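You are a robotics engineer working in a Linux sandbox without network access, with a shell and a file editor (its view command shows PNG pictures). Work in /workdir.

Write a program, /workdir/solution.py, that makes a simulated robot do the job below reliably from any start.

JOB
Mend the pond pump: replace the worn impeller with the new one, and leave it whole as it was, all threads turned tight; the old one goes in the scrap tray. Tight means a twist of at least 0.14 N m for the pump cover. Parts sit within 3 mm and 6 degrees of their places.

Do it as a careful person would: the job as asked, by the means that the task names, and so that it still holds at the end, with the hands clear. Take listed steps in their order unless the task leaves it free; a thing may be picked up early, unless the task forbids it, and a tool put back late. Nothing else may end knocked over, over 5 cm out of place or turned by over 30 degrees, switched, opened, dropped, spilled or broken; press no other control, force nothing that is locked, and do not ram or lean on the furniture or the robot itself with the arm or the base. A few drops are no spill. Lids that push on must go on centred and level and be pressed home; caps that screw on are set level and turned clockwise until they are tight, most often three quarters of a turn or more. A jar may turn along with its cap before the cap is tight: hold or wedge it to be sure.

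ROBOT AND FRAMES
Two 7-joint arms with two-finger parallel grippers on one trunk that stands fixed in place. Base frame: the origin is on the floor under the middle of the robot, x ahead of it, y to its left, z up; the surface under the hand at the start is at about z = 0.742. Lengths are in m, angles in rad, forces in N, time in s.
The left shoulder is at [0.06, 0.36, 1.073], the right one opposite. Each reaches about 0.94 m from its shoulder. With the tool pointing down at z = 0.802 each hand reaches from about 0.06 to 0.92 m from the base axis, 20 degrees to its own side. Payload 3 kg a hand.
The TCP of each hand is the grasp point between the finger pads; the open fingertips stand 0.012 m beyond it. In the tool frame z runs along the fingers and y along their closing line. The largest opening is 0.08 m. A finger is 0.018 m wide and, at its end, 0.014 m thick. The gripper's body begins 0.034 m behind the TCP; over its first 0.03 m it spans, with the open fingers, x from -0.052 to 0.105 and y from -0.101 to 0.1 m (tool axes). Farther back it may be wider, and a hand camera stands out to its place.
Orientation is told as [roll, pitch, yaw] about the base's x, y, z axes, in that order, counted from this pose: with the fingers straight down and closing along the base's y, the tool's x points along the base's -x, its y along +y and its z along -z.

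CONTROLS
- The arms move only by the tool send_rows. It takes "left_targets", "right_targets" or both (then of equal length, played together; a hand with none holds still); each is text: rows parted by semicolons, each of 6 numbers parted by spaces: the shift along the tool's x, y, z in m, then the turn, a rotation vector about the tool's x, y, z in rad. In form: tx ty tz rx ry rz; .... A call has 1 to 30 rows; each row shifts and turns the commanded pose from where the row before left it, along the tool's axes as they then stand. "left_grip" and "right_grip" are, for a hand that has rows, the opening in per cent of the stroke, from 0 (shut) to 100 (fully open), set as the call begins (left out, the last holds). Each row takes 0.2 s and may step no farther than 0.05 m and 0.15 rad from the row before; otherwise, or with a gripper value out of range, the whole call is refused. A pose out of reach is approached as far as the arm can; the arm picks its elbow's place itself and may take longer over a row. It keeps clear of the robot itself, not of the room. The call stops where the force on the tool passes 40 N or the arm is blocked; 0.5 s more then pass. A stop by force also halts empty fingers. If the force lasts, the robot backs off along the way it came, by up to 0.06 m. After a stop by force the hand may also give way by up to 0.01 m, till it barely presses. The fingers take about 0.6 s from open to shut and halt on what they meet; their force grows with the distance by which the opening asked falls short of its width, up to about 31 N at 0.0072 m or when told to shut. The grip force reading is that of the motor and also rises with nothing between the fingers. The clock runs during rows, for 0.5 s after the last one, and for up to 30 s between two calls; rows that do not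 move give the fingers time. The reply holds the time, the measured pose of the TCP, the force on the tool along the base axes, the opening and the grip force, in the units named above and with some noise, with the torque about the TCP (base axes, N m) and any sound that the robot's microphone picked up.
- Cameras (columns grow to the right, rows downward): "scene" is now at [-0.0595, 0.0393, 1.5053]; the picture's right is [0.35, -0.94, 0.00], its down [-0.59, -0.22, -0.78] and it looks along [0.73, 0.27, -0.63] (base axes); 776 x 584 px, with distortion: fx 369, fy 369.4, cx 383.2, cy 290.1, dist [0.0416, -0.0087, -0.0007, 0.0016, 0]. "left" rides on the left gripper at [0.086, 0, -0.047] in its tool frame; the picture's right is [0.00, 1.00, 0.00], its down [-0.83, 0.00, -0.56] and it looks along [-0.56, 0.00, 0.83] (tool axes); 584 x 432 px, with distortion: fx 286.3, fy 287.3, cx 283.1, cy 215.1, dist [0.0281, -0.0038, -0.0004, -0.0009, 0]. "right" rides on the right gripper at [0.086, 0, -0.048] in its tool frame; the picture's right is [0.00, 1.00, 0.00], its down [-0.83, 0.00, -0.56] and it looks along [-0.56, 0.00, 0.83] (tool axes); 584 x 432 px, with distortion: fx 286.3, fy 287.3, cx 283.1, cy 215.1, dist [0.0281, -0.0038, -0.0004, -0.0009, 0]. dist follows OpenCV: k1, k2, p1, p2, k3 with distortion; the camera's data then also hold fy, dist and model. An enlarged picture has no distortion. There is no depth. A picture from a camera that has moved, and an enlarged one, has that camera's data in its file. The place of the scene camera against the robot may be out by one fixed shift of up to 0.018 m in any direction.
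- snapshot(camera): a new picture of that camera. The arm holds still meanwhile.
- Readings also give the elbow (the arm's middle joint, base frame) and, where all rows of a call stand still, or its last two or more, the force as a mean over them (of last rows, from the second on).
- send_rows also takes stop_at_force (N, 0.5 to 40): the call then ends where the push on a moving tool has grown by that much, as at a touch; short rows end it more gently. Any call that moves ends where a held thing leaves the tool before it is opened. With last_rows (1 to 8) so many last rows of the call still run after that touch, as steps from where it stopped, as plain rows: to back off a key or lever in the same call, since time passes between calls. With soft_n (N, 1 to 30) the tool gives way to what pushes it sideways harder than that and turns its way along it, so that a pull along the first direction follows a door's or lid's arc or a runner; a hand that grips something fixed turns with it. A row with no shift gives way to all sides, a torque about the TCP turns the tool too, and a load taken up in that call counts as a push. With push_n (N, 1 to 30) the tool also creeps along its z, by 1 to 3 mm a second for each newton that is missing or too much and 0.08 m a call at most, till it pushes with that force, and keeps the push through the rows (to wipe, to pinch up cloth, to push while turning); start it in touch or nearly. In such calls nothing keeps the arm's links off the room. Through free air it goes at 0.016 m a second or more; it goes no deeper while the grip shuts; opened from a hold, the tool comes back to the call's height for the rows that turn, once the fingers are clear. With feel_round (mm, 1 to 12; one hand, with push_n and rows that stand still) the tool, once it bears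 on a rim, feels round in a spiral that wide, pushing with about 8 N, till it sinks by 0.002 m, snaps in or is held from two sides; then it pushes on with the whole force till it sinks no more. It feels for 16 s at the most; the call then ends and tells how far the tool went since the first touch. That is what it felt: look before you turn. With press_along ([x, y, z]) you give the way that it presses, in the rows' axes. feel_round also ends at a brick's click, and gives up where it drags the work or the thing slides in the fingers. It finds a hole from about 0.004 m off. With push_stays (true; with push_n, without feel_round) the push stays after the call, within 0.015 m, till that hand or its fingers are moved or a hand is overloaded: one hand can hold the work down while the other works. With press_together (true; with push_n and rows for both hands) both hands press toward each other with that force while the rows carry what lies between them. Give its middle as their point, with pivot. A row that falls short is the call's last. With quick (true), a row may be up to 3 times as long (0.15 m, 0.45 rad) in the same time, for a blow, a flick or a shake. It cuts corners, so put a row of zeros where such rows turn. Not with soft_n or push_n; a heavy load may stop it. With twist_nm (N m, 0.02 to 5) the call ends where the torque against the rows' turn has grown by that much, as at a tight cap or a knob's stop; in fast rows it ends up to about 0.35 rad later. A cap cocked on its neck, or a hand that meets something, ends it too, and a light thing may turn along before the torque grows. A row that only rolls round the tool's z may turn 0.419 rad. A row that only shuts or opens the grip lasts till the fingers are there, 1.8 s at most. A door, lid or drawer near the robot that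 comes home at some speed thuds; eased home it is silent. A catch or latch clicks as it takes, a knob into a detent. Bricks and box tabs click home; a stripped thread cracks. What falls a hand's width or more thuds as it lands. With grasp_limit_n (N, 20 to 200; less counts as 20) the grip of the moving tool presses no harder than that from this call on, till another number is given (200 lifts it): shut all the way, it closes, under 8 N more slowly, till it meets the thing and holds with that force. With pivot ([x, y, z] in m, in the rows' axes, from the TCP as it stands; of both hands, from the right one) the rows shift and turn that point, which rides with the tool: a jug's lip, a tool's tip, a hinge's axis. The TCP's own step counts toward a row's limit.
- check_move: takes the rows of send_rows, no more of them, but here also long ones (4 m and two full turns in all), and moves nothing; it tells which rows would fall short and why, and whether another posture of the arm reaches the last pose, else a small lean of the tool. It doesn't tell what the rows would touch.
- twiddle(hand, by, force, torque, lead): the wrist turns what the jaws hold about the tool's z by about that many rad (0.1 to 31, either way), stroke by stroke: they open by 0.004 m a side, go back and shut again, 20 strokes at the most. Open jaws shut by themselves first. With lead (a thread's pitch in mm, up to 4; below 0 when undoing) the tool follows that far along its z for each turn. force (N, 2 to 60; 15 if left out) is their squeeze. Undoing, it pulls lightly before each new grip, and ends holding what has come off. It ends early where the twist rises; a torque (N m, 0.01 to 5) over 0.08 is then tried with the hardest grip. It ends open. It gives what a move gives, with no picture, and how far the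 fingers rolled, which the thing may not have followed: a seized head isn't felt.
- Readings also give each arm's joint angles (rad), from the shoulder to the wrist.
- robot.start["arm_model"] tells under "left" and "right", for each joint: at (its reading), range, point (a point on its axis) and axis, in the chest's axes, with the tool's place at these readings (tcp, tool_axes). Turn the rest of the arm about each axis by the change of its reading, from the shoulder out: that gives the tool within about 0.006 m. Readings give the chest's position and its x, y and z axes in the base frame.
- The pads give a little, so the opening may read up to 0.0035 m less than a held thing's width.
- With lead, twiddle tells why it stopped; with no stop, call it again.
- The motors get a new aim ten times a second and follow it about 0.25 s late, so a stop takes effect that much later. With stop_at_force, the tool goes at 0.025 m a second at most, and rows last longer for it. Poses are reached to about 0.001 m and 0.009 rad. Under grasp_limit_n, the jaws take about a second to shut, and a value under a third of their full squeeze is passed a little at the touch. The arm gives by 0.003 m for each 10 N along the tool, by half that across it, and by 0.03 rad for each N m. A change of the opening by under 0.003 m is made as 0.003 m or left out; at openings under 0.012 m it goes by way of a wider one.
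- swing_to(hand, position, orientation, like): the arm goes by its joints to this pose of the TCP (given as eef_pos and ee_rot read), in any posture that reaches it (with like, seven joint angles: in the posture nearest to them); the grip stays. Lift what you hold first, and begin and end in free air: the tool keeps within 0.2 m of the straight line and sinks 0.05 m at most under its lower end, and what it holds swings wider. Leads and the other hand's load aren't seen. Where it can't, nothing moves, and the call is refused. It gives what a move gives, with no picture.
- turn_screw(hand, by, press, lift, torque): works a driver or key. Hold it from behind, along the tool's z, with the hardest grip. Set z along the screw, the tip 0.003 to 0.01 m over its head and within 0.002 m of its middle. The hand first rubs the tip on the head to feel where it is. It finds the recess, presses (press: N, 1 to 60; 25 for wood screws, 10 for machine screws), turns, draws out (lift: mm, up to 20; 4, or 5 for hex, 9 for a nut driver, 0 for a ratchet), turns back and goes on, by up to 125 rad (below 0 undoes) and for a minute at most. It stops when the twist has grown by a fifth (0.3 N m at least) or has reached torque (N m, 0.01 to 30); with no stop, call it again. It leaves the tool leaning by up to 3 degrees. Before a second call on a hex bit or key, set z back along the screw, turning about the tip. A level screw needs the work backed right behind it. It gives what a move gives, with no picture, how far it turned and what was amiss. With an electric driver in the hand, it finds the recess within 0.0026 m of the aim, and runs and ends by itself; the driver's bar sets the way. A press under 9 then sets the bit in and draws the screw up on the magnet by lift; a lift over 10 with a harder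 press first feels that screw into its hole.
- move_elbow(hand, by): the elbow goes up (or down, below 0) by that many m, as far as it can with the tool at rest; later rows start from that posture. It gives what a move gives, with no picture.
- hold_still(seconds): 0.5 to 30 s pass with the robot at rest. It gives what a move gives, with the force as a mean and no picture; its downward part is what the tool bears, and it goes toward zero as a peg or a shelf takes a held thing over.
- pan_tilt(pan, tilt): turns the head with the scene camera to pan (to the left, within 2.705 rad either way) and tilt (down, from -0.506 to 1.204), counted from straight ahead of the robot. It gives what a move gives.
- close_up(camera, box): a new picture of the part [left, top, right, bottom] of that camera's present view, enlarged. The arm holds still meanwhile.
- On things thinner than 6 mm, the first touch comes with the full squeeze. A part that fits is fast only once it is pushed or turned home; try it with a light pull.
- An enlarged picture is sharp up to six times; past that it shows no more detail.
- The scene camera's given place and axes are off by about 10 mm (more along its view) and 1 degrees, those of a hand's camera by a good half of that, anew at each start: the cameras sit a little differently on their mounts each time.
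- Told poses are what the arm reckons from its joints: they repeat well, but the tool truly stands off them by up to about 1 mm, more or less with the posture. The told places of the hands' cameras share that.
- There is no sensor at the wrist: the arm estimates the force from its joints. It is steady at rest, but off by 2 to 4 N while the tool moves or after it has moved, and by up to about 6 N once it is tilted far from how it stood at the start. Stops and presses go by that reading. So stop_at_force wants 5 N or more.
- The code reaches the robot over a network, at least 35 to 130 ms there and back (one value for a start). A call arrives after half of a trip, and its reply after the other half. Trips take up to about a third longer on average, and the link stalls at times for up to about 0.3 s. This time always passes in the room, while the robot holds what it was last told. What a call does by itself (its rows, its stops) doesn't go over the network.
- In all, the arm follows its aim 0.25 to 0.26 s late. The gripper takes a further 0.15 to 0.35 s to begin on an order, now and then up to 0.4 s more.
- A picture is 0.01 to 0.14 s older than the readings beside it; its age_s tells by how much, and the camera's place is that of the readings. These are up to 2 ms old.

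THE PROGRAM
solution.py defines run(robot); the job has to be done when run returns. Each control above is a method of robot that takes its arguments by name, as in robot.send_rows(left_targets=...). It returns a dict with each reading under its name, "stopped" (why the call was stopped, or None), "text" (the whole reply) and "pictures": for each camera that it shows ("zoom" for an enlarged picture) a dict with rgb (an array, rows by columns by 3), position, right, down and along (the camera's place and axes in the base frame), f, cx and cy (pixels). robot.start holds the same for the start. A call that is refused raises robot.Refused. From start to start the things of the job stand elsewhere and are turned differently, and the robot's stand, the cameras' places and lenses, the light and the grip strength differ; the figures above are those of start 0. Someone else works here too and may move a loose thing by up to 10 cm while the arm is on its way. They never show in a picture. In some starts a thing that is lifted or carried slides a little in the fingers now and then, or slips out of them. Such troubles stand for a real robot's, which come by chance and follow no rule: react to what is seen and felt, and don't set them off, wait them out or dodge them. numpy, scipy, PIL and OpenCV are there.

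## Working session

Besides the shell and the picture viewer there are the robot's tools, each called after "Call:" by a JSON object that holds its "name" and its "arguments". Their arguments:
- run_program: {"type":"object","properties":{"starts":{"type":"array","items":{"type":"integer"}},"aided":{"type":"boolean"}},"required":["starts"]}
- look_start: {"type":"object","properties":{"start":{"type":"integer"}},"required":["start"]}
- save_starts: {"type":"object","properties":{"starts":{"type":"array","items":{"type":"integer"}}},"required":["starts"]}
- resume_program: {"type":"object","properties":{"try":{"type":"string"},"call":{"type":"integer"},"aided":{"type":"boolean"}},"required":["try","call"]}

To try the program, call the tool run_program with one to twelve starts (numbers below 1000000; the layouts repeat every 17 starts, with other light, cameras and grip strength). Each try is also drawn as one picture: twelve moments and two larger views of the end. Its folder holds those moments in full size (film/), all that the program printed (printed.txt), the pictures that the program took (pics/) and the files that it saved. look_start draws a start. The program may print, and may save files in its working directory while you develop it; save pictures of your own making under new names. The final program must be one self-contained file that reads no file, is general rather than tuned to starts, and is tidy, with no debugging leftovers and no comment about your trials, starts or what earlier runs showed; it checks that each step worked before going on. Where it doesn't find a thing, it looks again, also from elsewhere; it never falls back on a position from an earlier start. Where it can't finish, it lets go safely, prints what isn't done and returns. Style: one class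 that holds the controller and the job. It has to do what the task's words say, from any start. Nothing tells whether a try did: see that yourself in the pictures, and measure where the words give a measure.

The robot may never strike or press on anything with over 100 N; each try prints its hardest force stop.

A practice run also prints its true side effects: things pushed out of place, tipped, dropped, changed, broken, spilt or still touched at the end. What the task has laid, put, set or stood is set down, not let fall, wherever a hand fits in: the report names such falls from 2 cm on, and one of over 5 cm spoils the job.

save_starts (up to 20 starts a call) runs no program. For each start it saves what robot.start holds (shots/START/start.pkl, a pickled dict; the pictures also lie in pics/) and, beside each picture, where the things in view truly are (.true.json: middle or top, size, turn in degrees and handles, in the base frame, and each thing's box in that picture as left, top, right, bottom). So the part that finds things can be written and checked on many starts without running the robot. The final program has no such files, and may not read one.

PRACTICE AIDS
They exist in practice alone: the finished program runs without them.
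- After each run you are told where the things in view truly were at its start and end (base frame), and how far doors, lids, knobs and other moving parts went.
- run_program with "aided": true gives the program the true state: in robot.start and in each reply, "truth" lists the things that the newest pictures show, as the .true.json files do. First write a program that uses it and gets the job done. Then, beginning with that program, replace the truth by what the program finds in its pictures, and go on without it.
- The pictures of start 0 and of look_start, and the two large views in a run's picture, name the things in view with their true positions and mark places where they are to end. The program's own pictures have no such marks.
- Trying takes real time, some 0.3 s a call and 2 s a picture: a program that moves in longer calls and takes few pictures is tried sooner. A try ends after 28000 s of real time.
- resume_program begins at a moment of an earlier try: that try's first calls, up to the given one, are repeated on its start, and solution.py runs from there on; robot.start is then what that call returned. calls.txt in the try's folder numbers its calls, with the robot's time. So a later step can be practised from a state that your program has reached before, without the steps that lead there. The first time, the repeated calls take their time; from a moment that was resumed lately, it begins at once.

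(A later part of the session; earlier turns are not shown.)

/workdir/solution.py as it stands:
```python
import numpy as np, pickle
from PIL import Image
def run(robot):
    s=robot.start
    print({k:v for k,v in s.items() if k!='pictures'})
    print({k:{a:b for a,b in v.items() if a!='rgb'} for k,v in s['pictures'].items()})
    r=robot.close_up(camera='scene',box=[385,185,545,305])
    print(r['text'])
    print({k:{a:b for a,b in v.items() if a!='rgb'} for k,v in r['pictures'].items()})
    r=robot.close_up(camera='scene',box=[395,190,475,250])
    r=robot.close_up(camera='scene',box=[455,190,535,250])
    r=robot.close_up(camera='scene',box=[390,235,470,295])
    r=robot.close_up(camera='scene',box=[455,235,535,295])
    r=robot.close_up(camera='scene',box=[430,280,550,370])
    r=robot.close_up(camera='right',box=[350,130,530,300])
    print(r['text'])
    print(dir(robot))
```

View /tmp/ov0.png

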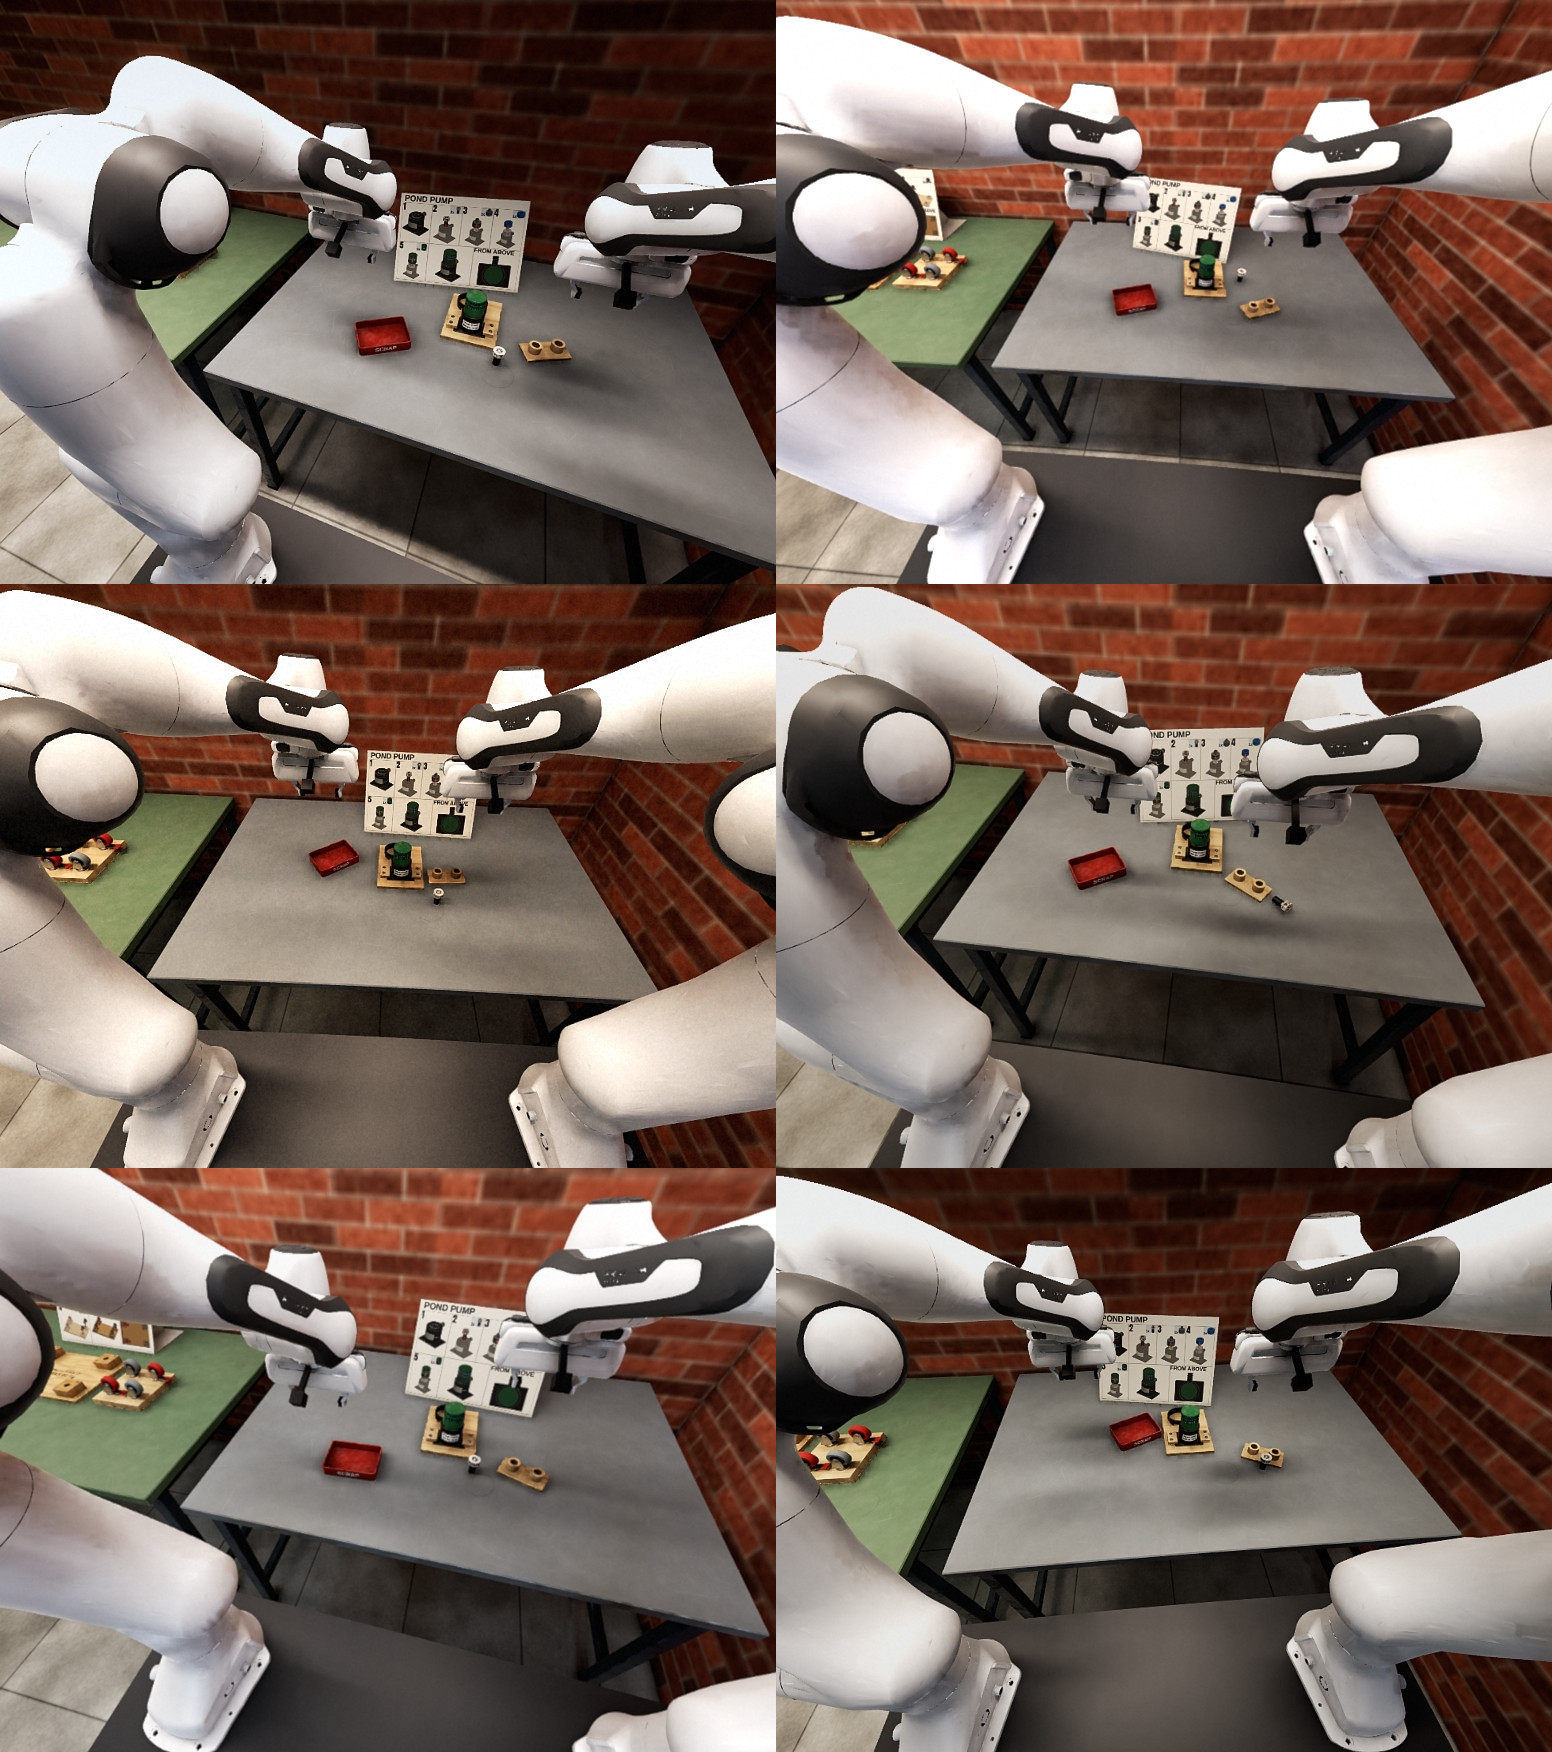

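```bash
cd /workdir; cat > /tmp/ov2.py <<'EOF'
import json,pickle,numpy as np
from PIL import Image, ImageDraw
W=Image.new('RGB',(520*3,280*6))
for s in range(17):
    im=Image.open(f'shots/{s}/pics/000_scene.png')
    bs=[t['box'] for t in json.load(open(f'shots/{s}/pics/000_scene.true.json'))['things'] if 'box' in t and 'leaflet' not in t['name']]
    bs=np.array(bs); cx=(bs[:,0].min()+bs[:,2].max())/2; cy=(bs[:,1].min()+bs[:,3].max())/2
    c=im.crop((int(cx-130),int(cy-70),int(cx+130),int(cy+70))).resize((520,280),Image.LANCZOS)
    ImageDraw.Draw(c).text((5,5),str(s),fill='yellow')
    W.paste(c,((s%3)*520,(s//3)*280))
W.save('/tmp/ov.png')
EOF
python3 /tmp/ov2.py
```

```text
(no output)
```

View /tmp/ov.png

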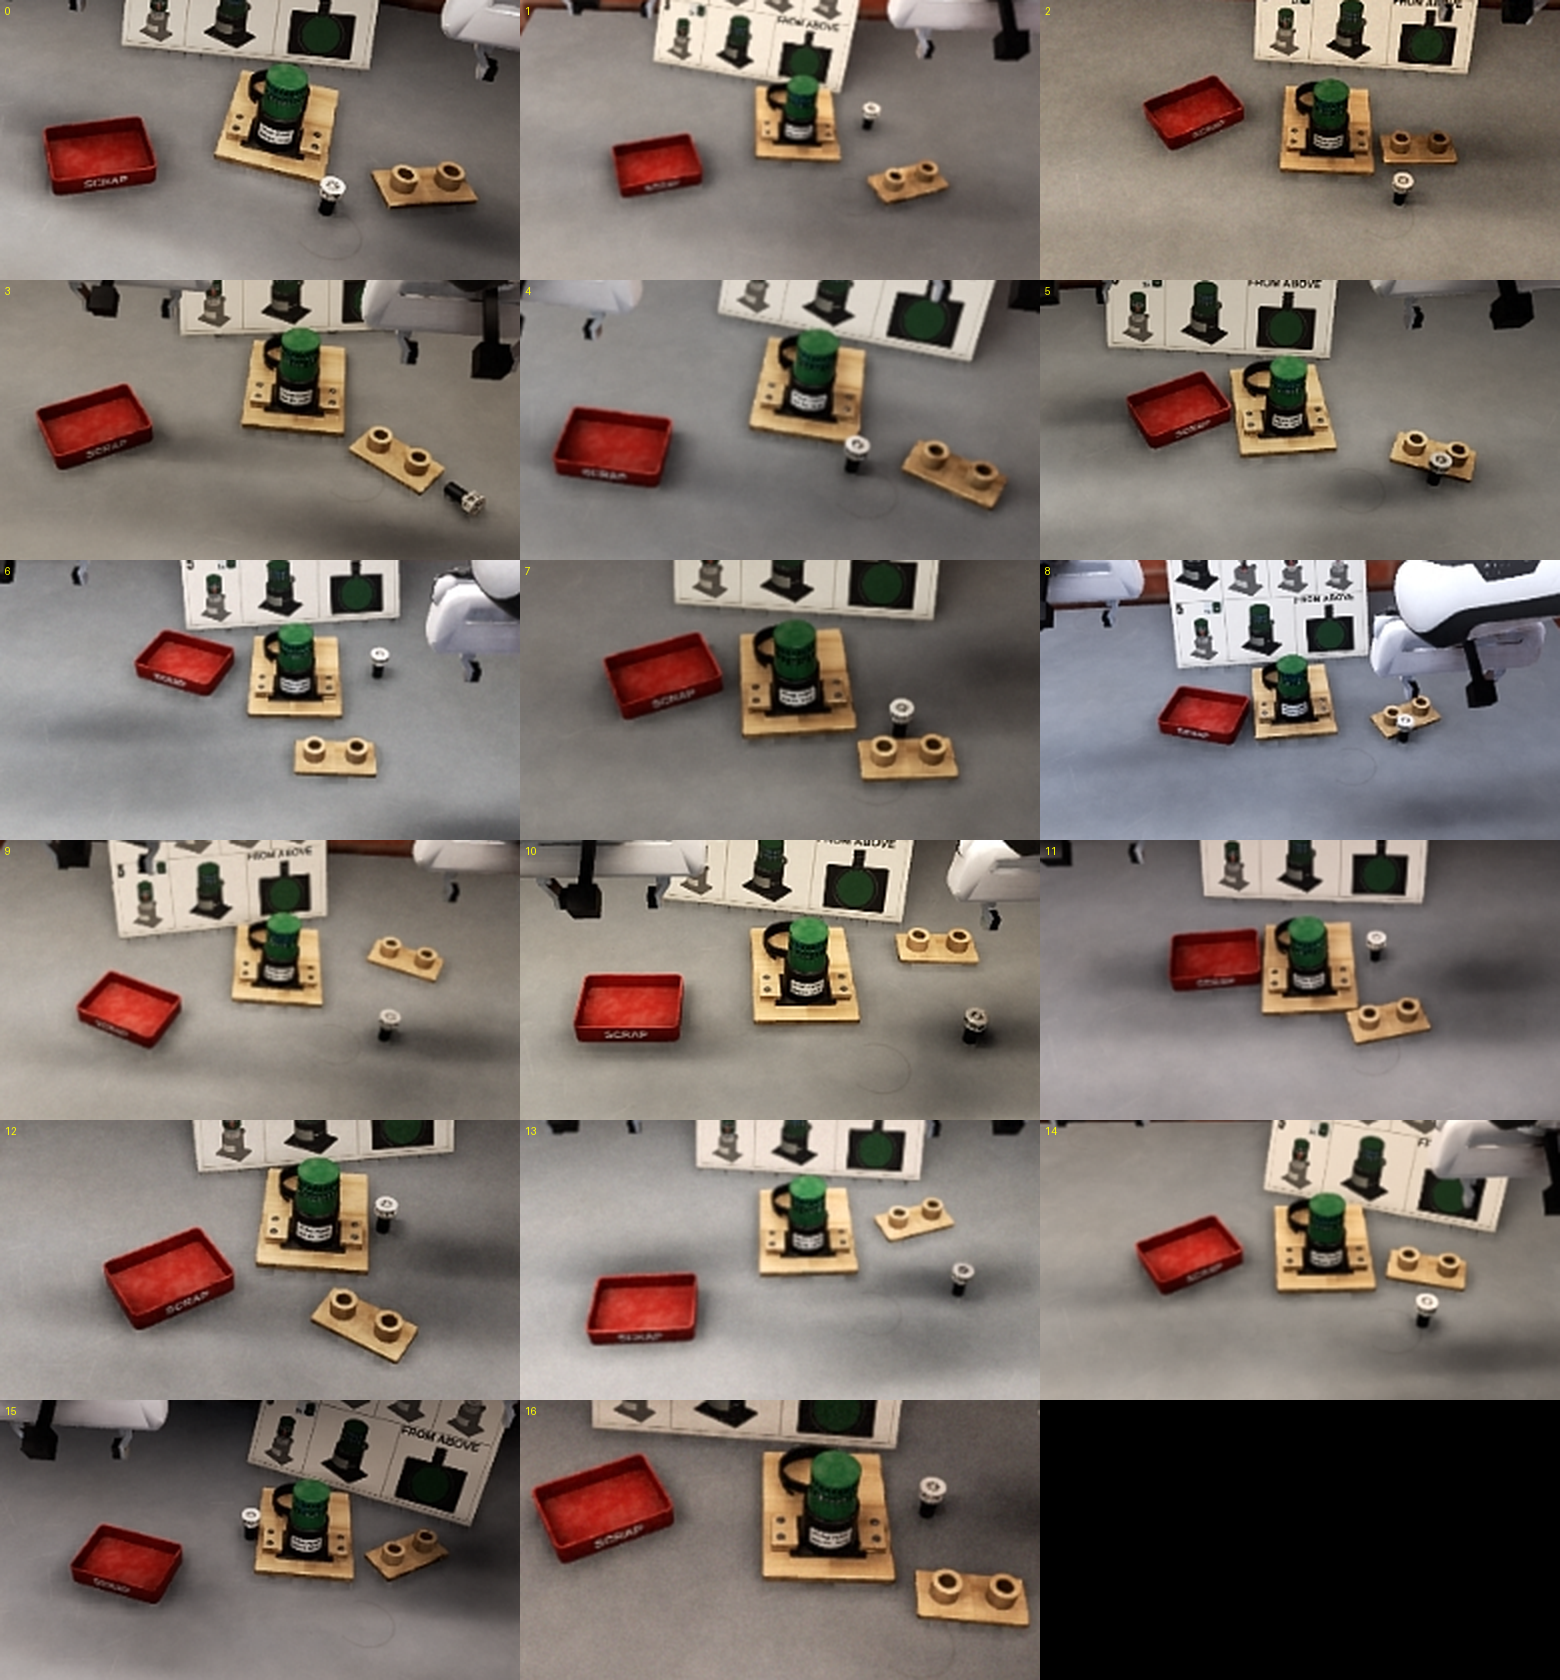

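```bash
mkdir -p /workdir/dev; cd /workdir; cat > dev/lib.py <<'EOF'
import numpy as np, cv2, pickle
from scipy.spatial.transform import Rotation as Rot
R0 = np.diag([-1.0, 1.0, -1.0])
def ori(yaw=0., pitch=0., roll=0.):
    return Rot.from_euler('xyz',[roll,pitch,yaw]).as_matrix() @ R0
class Dev:
    def __init__(s, robot):
        s.r=robot; s.st=dict(robot.start); s.truth={}; s.note(robot.start)
    def note(s, rep):
        s.st.update({k:v for k,v in rep.items()})
        for t in rep.get('truth',[]) or []:
            if 'centre' in t: s.truth[t['name']]=t
        return rep
    def call(s,name,**kw):
        return s.note(getattr(s.r,name)(**kw))
    def pose(s,h):
        return np.array(s.st[h+'_eef_pos']), Rot.from_euler('xyz',s.st[h+'_ee_rot']).as_matrix()@R0
    def show(s,h,tag,rep=None):
        st=s.st
        extra=[l for l in st['text'].split('\n') if not l.startswith(('left_','right_','chest','head','t:'))]
        print(tag,'t',st['t'],'p',st[h+'_eef_pos'],'r',st[h+'_ee_rot'],'F',st[h+'_ft_force'],'T',st[h+'_torque'],'gap',st[h+'_finger_gap'],st[h+'_grip_force'],'stop',st['stopped'],extra, list(st['pictures']))
    def rows(s,p0,Ra,p1,Rb,step,astep):
        rv=Rot.from_matrix(Ra.T@Rb).as_rotvec()
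        n=int(max(1,np.ceil(np.linalg.norm(p1-p0)/step),np.ceil(np.linalg.norm(rv)/astep)))
        out=[];R=Ra
        for i in range(n):
            out.append(np.r_[R.T@(p1-p0)/n, rv/n]); R=R@Rot.from_rotvec(rv/n).as_matrix()
        return out
    def send(s,h,rows,grip=None,**kw):
        a={h+'_targets':'; '.join(' '.join('%.6f'%v for v in r) for r in rows)}
        if grip is not None: a[h+'_grip']=grip
        return s.call('send_rows',**a,**kw)
    def move(s,h,p,R=None,step=0.035,astep=0.12,grip=None,still=0,**kw):
        p0,Ra=s.pose(h)
        rows=s.rows(p0,Ra,np.array(p,float),Ra if R is None else R,step,astep)+[np.zeros(6)]*still
        while rows:
            rep=s.send(h,rows[:30],grip,**kw); rows=rows[30:]
            if rep['stopped']: break
        return rep
    def grip(s,h,g,n=4,**kw):
        return s.send(h,[np.zeros(6)]*n,g,**kw)
    def tr(s,*names):
        for n,t in s.truth.items():
            if not names or any(x in n for x in names): print('   TRUE',n,t['centre'],t['size'],t['yaw'],t['tilt'],t['foot_top_z'])
    def zoom_at(s,cam,pt,rad):
        c=s.call('snapshot',camera=cam)['pictures'][cam]
        d=np.array(pt)-c['position']; z=d@c['along']
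        u=c['cx']+c['f']*d@c['right']/z; v=c['cy']+c['f']*d@c['down']/z; r=c['f']*rad/z
        H,W=c['rgb'].shape[:2]
        return s.call('close_up',camera=cam,box=[int(max(0,u-r*1.33)),int(max(0,v-r)),int(min(W,u+r*1.33)),int(min(H,v+r))])
EOF
cat > dev/mk.sh <<'EOF'
#!/bin/bash
cat /workdir/dev/lib.py "$1" > /workdir/solution.py
EOF
chmod +x dev/mk.sh
cat > dev/e1.py <<'EOF'
def run(robot):
    d=Dev(robot); h='right'
    P=np.array(d.truth['strainer cage']['centre']); x,y=P[:2]
    rep=d.move(h,[x,y,0.95],ori()); d.show(h,'above'); print(rep['text'])
    d.move(h,[x,y,0.95],ori()); d.show(h,'above2')
    d.grip(h,100); d.show(h,'still')
    d.call('snapshot',camera=h)
    d.move(h,[x-0.03,y,0.90],ori()); d.show(h,'near')
    d.call('snapshot',camera=h)
    d.move(h,[x,y,0.90],ori()); d.show(h,'near')
    d.move(h,[x,y,0.858],ori(),step=0.015); d.show(h,'down')
    d.grip(h,0,grasp_limit_n=20); d.show(h,'grip')
    d.call('snapshot',camera=h)
    for i in range(8):
        d.send(h,[[0,0,-0.001,0,0,0]]*2+[np.zeros(6)]*3); d.show(h,'pull')
    d.tr()
    d.move(h,[x,y,0.95],ori(),step=0.01); d.show(h,'up')
    d.zoom_at('scene',[x,y,0.87],0.1); d.tr()
    d.zoom_at(h,[x,y,0.85],0.06)
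EOF
dev/mk.sh dev/e1.py
```

```text
(no output)
```

Call:
{"name": "run_program", "arguments": {"starts": [0], "aided": true}}

```text
start 0: the program ran to its end; ended at 26 s after 23 calls; force stops 0; side effects: none; picture: runs/003_start0/film.png
truly, at the start (base frame, m): new impeller middle [0.668, -0.037, 0.769], turned 158.0 degrees; filter ring middle [0.77, 0.05, 0.862], turned -90.0 degrees; pump cover middle [0.77, 0.05, 0.847], turned -90.0 degrees; strainer cage middle [0.77, 0.05, 0.851], turned -90.0 degrees; scrap tray top [0.651, 0.285, 0.746], turned -60.0 degrees; scrap tray middle [0.651, 0.285, 0.757], turned -60.0 degrees; spares holder middle [0.755, -0.159, 0.76], turned -65.0 degrees
truly, at the end (base frame, m): new impeller middle [0.668, -0.037, 0.769], turned 158.0 degrees; filter ring middle [0.77, 0.05, 0.862], turned -90.0 degrees; pump cover middle [0.77, 0.05, 0.847], turned -90.0 degrees; strainer cage middle [0.77, 0.05, 0.851], turned -90.0 degrees; scrap tray top [0.651, 0.285, 0.746], turned -60.0 degrees; spares holder middle [0.755, -0.159, 0.76], turned -65.0 degrees; scrap tray middle [0.651, 0.285, 0.757], turned -60.0 degrees; pond pump leaflet middle [1.062, 0.154, 0.875], turned -80.0 degrees
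9007] r [0.002, -0.002, 0.0] F [0.1, 0.7, -1.0] T [0.11, -0.14, -0.27] gap 0.0 21.5 stop None ["right joints allow a turn about the tool's z of: [1.571, -4.189]"] []
pull t 19.8 p [0.7554, 0.0487, 0.9028] r [0.002, -0.002, 0.0] F [0.5, 0.9, -0.4] T [-0.08, 0.09, -0.06] gap 0.0 21.6 stop None ["right joints allow a turn about the tool's z of: [1.571, -4.189]"] []
pull t 21.4 p [0.7554, 0.0485, 0.9042] r [0.0, -0.002, 0.0] F [-0.2, -0.7, -0.2] T [0.12, -0.07, -0.06] gap 0.0 21.5 stop None ["right joints allow a turn about the tool's z of: [1.571, -4.189]"] []
pull t 22.9 p [0.7553, 0.0484, 0.9066] r [0.002, -0.002, 0.0] F [0.0, -0.5, -1.1] T [0.15, -0.01, 0.0] gap 0.0 21.1 stop None ["right joints allow a turn about the tool's z of: [1.571, -4.189]"] []
pull t 24.8 p [0.7553, 0.0485, 0.9088] r [0.002, -0.002, 0.0] F [1.2, -0.4, -0.8] T [0.09, 0.15, -0.19] gap 0.0 21.0 stop None ["right joints allow a turn about the tool's z of: [1.571, -4.189]"] []
   TRUE new impeller [0.668, -0.037, 0.769] [0.031, 0.031, 0.053] 158.0 0 [0.742, 0.795]
   TRUE filter ring [0.77, 0.05, 0.862] [0.047, 0.047, 0.024] -90.0 0 [0.85, 0.874]
   TRUE pump cover [0.77, 0.05, 0.847] [0.048, 0.048, 0.047] -90.0 0 [0.823, 0.87]
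   TRUE strainer cage [0.77, 0.05, 0.851] [0.056, 0.056, 0.056] -90.0 0 [0.823, 0.879]
   TRUE scrap tray [0.651, 0.285, 0.757] [0.15, 0.11, 0.03] -60.0 0 [0.742, 0.772]
   TRUE spares holder [0.755, -0.159, 0.76] [0.124, 0.064, 0.036] -65.0 0 [0.742, 0.778]
   TRUE pond pump leaflet [1.062, 0.154, 0.875] [0.42, 0.193, 0.265] -80.0 0 [0.742, 1.007]
up t 25.5 p [0.7553, 0.0484, 0.9118] r [0.002, -0.002, 0.0] F [0.1, -0.1, -0.6] T [0.18, 0.03, -0.14] gap 0.0 21.6 stop None ['right hand out of reach, approached as far as the arm can: row 1 (row 1: the arm is stretched; short by 0.006 m and 0.0 rad)', "right joints allow a turn about the tool's z of: [1.571, -4.189]"] []
   TRUE new impeller [0.668, -0.037, 0.769] [0.031, 0.031, 0.053] 158.0 0 [0.742, 0.795]
   TRUE filter ring [0.77, 0.05, 0.862] [0.047, 0.047, 0.024] -90.0 0 [0.85, 0.874]
   TRUE pump cover [0.77, 0.05, 0.847] [0.048, 0.048, 0.047] -90.0 0 [0.823, 0.87]
   TRUE strainer cage [0.77, 0.05, 0.851] [0.056, 0.056, 0.056] -90.0 0 [0.823, 0.879]
   TRUE scrap tray [0.651, 0.285, 0.757] [0.15, 0.11, 0.03] -60.0 0 [0.742, 0.772]
   TRUE spares holder [0.755, -0.159, 0.76] [0.124, 0.064, 0.036] -65.0 0 [0.742, 0.778]
   TRUE pond pump leaflet [1.062, 0.154, 0.875] [0.42, 0.193, 0.265] -80.0 0 [0.742, 1.007]
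```

```bash
cd /workdir; head -c 5000 runs/003_start0/printed.txt; ls runs/003_start0/pics
```

```text
above t 3.0 p [0.7578, 0.0346, 0.9581] r [0.0, 0.0, 0.0] F [-0.4, 0.4, 0.2] T [-0.02, 0.03, -0.17] gap 0.08 0.1 stop None ['right hand out of reach, approached as far as the arm can: row 10 (row 10: the arm is stretched; short by 0.022 m and 0.0 rad)', "right joints allow a turn about the tool's z of: [1.571, -4.189]"] []
t: 3.0
left_eef_pos: [0.5991, 0.3405, 1.0553]
left_ee_rot: [0.0, 0.0, 0.0]
left_ft_force: [-1.0, 0.8, 3.0]
left_torque: [-0.07, -0.14, -0.03]
left_finger_gap: 0.08
left_grip_force: 0.0
left_joint angles: [0.038, -0.007, -0.002, 2.121, 0.0, 1.028, 0.035]
left_elbow: [0.14, 0.3571, 1.3898]
right_eef_pos: [0.7578, 0.0346, 0.9581]
right_ee_rot: [0.0, 0.0, 0.0]
right_ft_force: [-0.4, 0.4, 0.2]
right_torque: [-0.02, 0.03, -0.17]
right_finger_gap: 0.08
right_grip_force: 0.1
right_joint angles: [0.487, 1.196, 0.103, 0.456, -0.096, 1.492, 0.532]
right_elbow: [0.3419, -0.2012, 1.1129]
right hand out of reach, approached as far as the arm can: row 10 (row 10: the arm is stretched; short by 0.022 m and 0.0 rad)
right joints allow a turn about the tool's z of: [1.571, -4.189]
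chest position: [0.0001, 0.0002, 1.0731]
chest axes: [[1.0, 0.0, 0.0], [0.0, 1.0, 0.0], [0.0, 0.0, 1.0]]
head pan, tilt: [0.36, 0.677]
above2 t 3.7 p [0.7577, 0.0346, 0.9569] r [0.0, 0.0, 0.0] F [-0.4, 0.1, 0.6] T [0.11, -0.06, -0.2] gap 0.08 0.1 stop None ['right hand out of reach, approached as far as the arm can: row 1 (row 1: the arm is stretched; short by 0.021 m and 0.0 rad)', "right joints allow a turn about the tool's z of: [1.571, -4.189]"] []
still t 5.0 p [0.7577, 0.0346, 0.957] r [0.0, 0.0, 0.0] F [-0.3, 0.1, 0.6] T [0.13, -0.06, -0.22] gap 0.08 0.0 stop None ["right joints allow a turn about the tool's z of: [1.571, -4.189]"] []
near t 6.2 p [0.7399, 0.0498, 0.9004] r [-0.002, 0.0, 0.0] F [-0.8, -0.1, 0.2] T [0.08, -0.2, -0.19] gap 0.08 0.1 stop None ["right joints allow a turn about the tool's z of: [1.571, -4.363]"] []
near t 7.1 p [0.7549, 0.0502, 0.8998] r [0.002, -0.002, 0.0] F [0.4, -0.3, -1.1] T [0.06, 0.0, -0.14] gap 0.08 0.0 stop None ['right hand out of reach, approached as far as the arm can: row 1 (row 1: the arm is stretched; short by 0.016 m and 0.0 rad)', "right joints allow a turn about the tool's z of: [1.571, -4.189]"] []
down t 7.9 p [0.7559, 0.0485, 0.8935] r [0.0, -0.002, 0.0] F [-0.7, 0.5, 0.1] T [0.04, -0.13, -0.25] gap 0.08 0.1 stop None ['right hand out of reach, approached as far as the arm can: row 1 (row 1: the arm is stretched; short by 0.008 m and 0.0 rad)', "right joints allow a turn about the tool's z of: [1.571, -4.189]"] []
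grip t 12.0 p [0.7558, 0.0484, 0.8934] r [0.0, 0.0, 0.0] F [-0.8, 0.5, 0.1] T [0.04, -0.17, -0.25] gap 0.0 21.4 stop None ["right joints allow a turn about the tool's z of: [1.571, -4.189]"] []
pull t 13.6 p [0.7558, 0.0485, 0.8951] r [0.0, 0.0, 0.0] F [0.2, 0.7, 0.4] T [0.01, 0.01, -0.1] gap 0.0 21.7 stop None ["right joints allow a turn about the tool's z of: [1.571, -4.189]"] []
pull t 15.2 p [0.7558, 0.0484, 0.8971] r [0.002, -0.002, 0.0] F [-0.4, -0.2, -0.2] T [0.16, -0.08, -0.32] gap 0.0 21.6 stop None ["right joints allow a turn about the tool's z of: [1.571, -4.189]"] []
pull t 16.7 p [0.7554, 0.0488, 0.8988] r [0.0, -0.002, 0.0] F [-0.7, -0.7, 0.2] T [0.19, -0.14, -0.29] gap 0.0 21.3 stop None ["right joints allow a turn about the tool's z of: [1.571, -4.189]"] []
pull t 18.3 p [0.7557, 0.0487, 0.9007] r [0.002, -0.002, 0.0] F [0.1, 0.7, -1.0] T [0.11, -0.14, -0.27] gap 0.0 21.5 stop None ["right joints allow a turn about the tool's z of: [1.571, -4.189]"] []
pull t 19.8 p [0.7554, 0.0487, 0.9028] r [0.002, -0.002, 0.0] F [0.5, 0.9, -0.4] T [-0.08, 0.09, -0.06] gap 0.0 21.6 stop None ["right joints allow a turn about the tool's z of: [1.571, -4.189]"] []
pull t 21.4 p [0.7554, 0.0485, 0.9042] r [0.0, -0.002, 0.0] F [-0.2, -0.7, -0.2] T [0.12, -0.07, -0.06] gap 0.0 21.5 stop None ["right joints allow a turn about the tool's z of: [1.571, -4.189]"] []
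pull t 22.9 p [0.7553, 0.0484, 0.9066] r [0.002, -0.002, 0.0] F [0.0, -0.5, -1.1] T [0.15, -0.01, 0.0] gap 0.0 21.1 stop None ["right joints allow a turn about the tool's z of: [1.571, -4.189]"] []
pull t 24.8 p [0.7553, 0.0485, 0.9088] r [0.002, -0.002, 0.0] F [1.2, -0.4, -0.8] T [0.09, 0.15, -0.19] gap 0.0 21.0 stop None ["right joints allow a turn about the tool's z of: [1.571, -4.189]"] []
   TRUE new impeller [0.668, -0.037, 0.769] [0.031, 0.031, 0.053] 158.0 0 [0.742, 0.795]
   TRUE filter ring [0.77, 0.05, 0.862] [0.047, 0.047, 0.024] -90.0 0 [0.85, 0.874]
   TRUE pump cover [0.77, 0.05, 0.847] [0.048, 0.048, 0.047] -90.0 0 [0.823, 0.87]
   TRUE strainer cage [0.77, 0.05, 0.851] [0.056, 0.056, 0.056] -90.0 0 [0.823, 0.879]
   TRUE scrap tray [0.651, 0.285, 0.757] [0.15, 0.11, 0.03] -60.0 0 [0.742, 0.772]
   TRUE spares holder [0.755, -0.159, 0.76] [0.124, 0.064, 0.036] -65.0 0 [0.742, 0.778]
   TRUE pond pump leaflet [1.062, 0.154, 0.875] [0.42, 0.193, 0.265] -80.0 0 [0.742, 1.007]
up t 25.5 p [0.7553, 0000_left.json
000_left.png
000_right.json
000_right.png
000_scene.json
000_scene.png
005_right.json
005_right.png
007_right.json
007_right.png
012_right.json
012_right.png
024_scene.json
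024_scene.png
025_zoom.json
025_zoom.png
026_right.json
026_right.png
027_zoom.json
027_zoom.png
```

Call:
{"name": "run_program", "arguments": {"starts": [2], "aided": true}}

```text
start 2: the program ran to its end; ended at 24 s after 23 calls; force stops 0; side effects: pp cage is still touched; picture: runs/004_start2/film.png
truly, at the start (base frame, m): new impeller middle [0.562, -0.165, 0.769], turned 164.0 degrees; filter ring middle [0.67, -0.05, 0.862], turned -90.0 degrees; pump cover middle [0.67, -0.05, 0.847], turned -90.0 degrees; strainer cage middle [0.67, -0.05, 0.851], turned -90.0 degrees; scrap tray top [0.739, 0.189, 0.746], turned -54.0 degrees; spares holder middle [0.674, -0.206, 0.76], turned -87.0 degrees; scrap tray middle [0.739, 0.189, 0.757], turned -54.0 degrees
truly, at the end (base frame, m): new impeller middle [0.562, -0.165, 0.769], turned 164.0 degrees; filter ring middle [0.67, -0.05, 0.862], turned -90.0 degrees; pump cover middle [0.67, -0.05, 0.847], turned -90.0 degrees; strainer cage middle [0.669, -0.05, 0.943], turned -90.0 degrees; scrap tray top [0.739, 0.189, 0.746], turned -54.0 degrees; spares holder middle [0.674, -0.206, 0.76], turned -87.0 degrees; scrap tray middle [0.739, 0.189, 0.757], turned -54.0 degrees; pond pump leaflet middle [0.995, -0.12, 0.875], turned -93.0 degrees
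one ["right joints allow a turn about the tool's z of: [2.094, -4.538]"] []
pull t 15.8 p [0.6706, -0.05, 0.865] r [0.0, -0.002, 0.0] F [1.0, 0.8, 1.0] T [0.09, -0.01, -0.23] gap 0.0559 19.9 stop None ["right joints allow a turn about the tool's z of: [2.094, -4.538]", 'heard: pop'] []
pull t 17.4 p [0.6703, -0.05, 0.8668] r [0.0, -0.002, 0.0] F [1.1, 0.4, -0.2] T [0.1, 0.1, -0.26] gap 0.0559 20.3 stop None ["right joints allow a turn about the tool's z of: [2.094, -4.538]"] []
pull t 18.9 p [0.6703, -0.05, 0.8691] r [0.0, -0.002, 0.0] F [1.9, 0.0, -0.6] T [0.06, 0.16, -0.16] gap 0.0559 19.2 stop None ["right joints allow a turn about the tool's z of: [2.094, -4.538]"] []
pull t 20.5 p [0.6702, -0.0499, 0.8713] r [0.0, -0.002, 0.0] F [-0.2, 0.1, -1.4] T [0.1, -0.02, -0.18] gap 0.0559 19.6 stop None ["right joints allow a turn about the tool's z of: [2.094, -4.538]"] []
pull t 22.0 p [0.6702, -0.0499, 0.8733] r [0.0, -0.002, 0.0] F [0.9, 0.1, -1.9] T [0.02, 0.17, -0.46] gap 0.0559 20.4 stop None ["right joints allow a turn about the tool's z of: [2.094, -4.538]"] []
   TRUE new impeller [0.562, -0.165, 0.769] [0.031, 0.031, 0.053] 164.0 0 [0.742, 0.795]
   TRUE filter ring [0.67, -0.05, 0.862] [0.047, 0.047, 0.024] -90.0 0 [0.85, 0.874]
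   TRUE pump cover [0.67, -0.05, 0.847] [0.048, 0.048, 0.047] -90.0 0 [0.823, 0.87]
   TRUE strainer cage [0.669, -0.05, 0.867] [0.056, 0.056, 0.056] -90.0 1 [0.838, 0.895]
   TRUE spares holder [0.674, -0.206, 0.76] [0.124, 0.064, 0.036] -87.0 0 [0.742, 0.778]
   TRUE scrap tray [0.739, 0.189, 0.757] [0.15, 0.11, 0.03] -54.0 0 [0.742, 0.772]
   TRUE pond pump leaflet [0.995, -0.12, 0.875] [0.42, 0.193, 0.265] -93.0 0 [0.742, 1.007]
up t 24.2 p [0.6703, -0.0504, 0.9496] r [0.0, 0.0, 0.0] F [1.2, 0.7, -1.8] T [-0.05, 0.15, -0.3] gap 0.0561 20.3 stop None ["right joints allow a turn about the tool's z of: [1.745, -4.538]"] []
   TRUE new impeller [0.562, -0.165, 0.769] [0.031, 0.031, 0.053] 164.0 0 [0.742, 0.795]
   TRUE filter ring [0.67, -0.05, 0.862] [0.047, 0.047, 0.024] -90.0 0 [0.85, 0.874]
   TRUE pump cover [0.67, -0.05, 0.847] [0.048, 0.048, 0.047] -90.0 0 [0.823, 0.87]
   TRUE strainer cage [0.669, -0.051, 0.943] [0.056, 0.056, 0.056] -90.0 1 [0.915, 0.972]
   TRUE spares holder [0.674, -0.206, 0.76] [0.124, 0.064, 0.036] -87.0 0 [0.742, 0.778]
   TRUE scrap tray [0.739, 0.189, 0.757] [0.15, 0.11, 0.03] -54.0 0 [0.742, 0.772]
   TRUE pond pump leaflet [0.995, -0.12, 0.875] [0.42, 0.193, 0.265] -93.0 0 [0.742, 1.007]
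```

Call:
{"name": "save_starts", "arguments": {"starts": [17,18,19,20,21,22,23,24,25,26,27,28,29,30,31,32,33,37,54,71]}}

```text
shots/17: start.pkl, pics/000_scene.true.json, pics/000_right.true.json, pics/000_left.true.json
shots/18: start.pkl, pics/000_scene.true.json, pics/000_right.true.json, pics/000_left.true.json
shots/19: start.pkl, pics/000_scene.true.json, pics/000_right.true.json, pics/000_left.true.json
shots/20: start.pkl, pics/000_scene.true.json, pics/000_right.true.json, pics/000_left.true.json
shots/21: start.pkl, pics/000_scene.true.json, pics/000_right.true.json, pics/000_left.true.json
shots/22: start.pkl, pics/000_scene.true.json, pics/000_right.true.json, pics/000_left.true.json
shots/23: start.pkl, pics/000_scene.true.json, pics/000_right.true.json, pics/000_left.true.json
shots/24: start.pkl, pics/000_scene.true.json, pics/000_right.true.json, pics/000_left.true.json
shots/25: start.pkl, pics/000_scene.true.json, pics/000_right.true.json, pics/000_left.true.json
shots/26: start.pkl, pics/000_scene.true.json, pics/000_right.true.json, pics/000_left.true.json
shots/27: start.pkl, pics/000_scene.true.json, pics/000_right.true.json, pics/000_left.true.json
shots/28: start.pkl, pics/000_scene.true.json, pics/000_right.true.json, pics/000_left.true.json
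shots/29: start.pkl, pics/000_scene.true.json, pics/000_right.true.json, pics/000_left.true.json
shots/30: start.pkl, pics/000_scene.true.json, pics/000_right.true.json, pics/000_left.true.json
shots/31: start.pkl, pics/000_scene.true.json, pics/000_right.true.json, pics/000_left.true.json
shots/32: start.pkl, pics/000_scene.true.json, pics/000_right.true.json, pics/000_left.true.json
shots/33: start.pkl, pics/000_scene.true.json, pics/000_right.true.json, pics/000_left.true.json
shots/37: start.pkl, pics/000_scene.true.json, pics/000_right.true.json, pics/000_left.true.json
shots/54: start.pkl, pics/000_scene.true.json, pics/000_right.true.json, pics/000_left.true.json
shots/71: start.pkl, pics/000_scene.true.json, pics/000_right.true.json, pics/000_left.true.json
```

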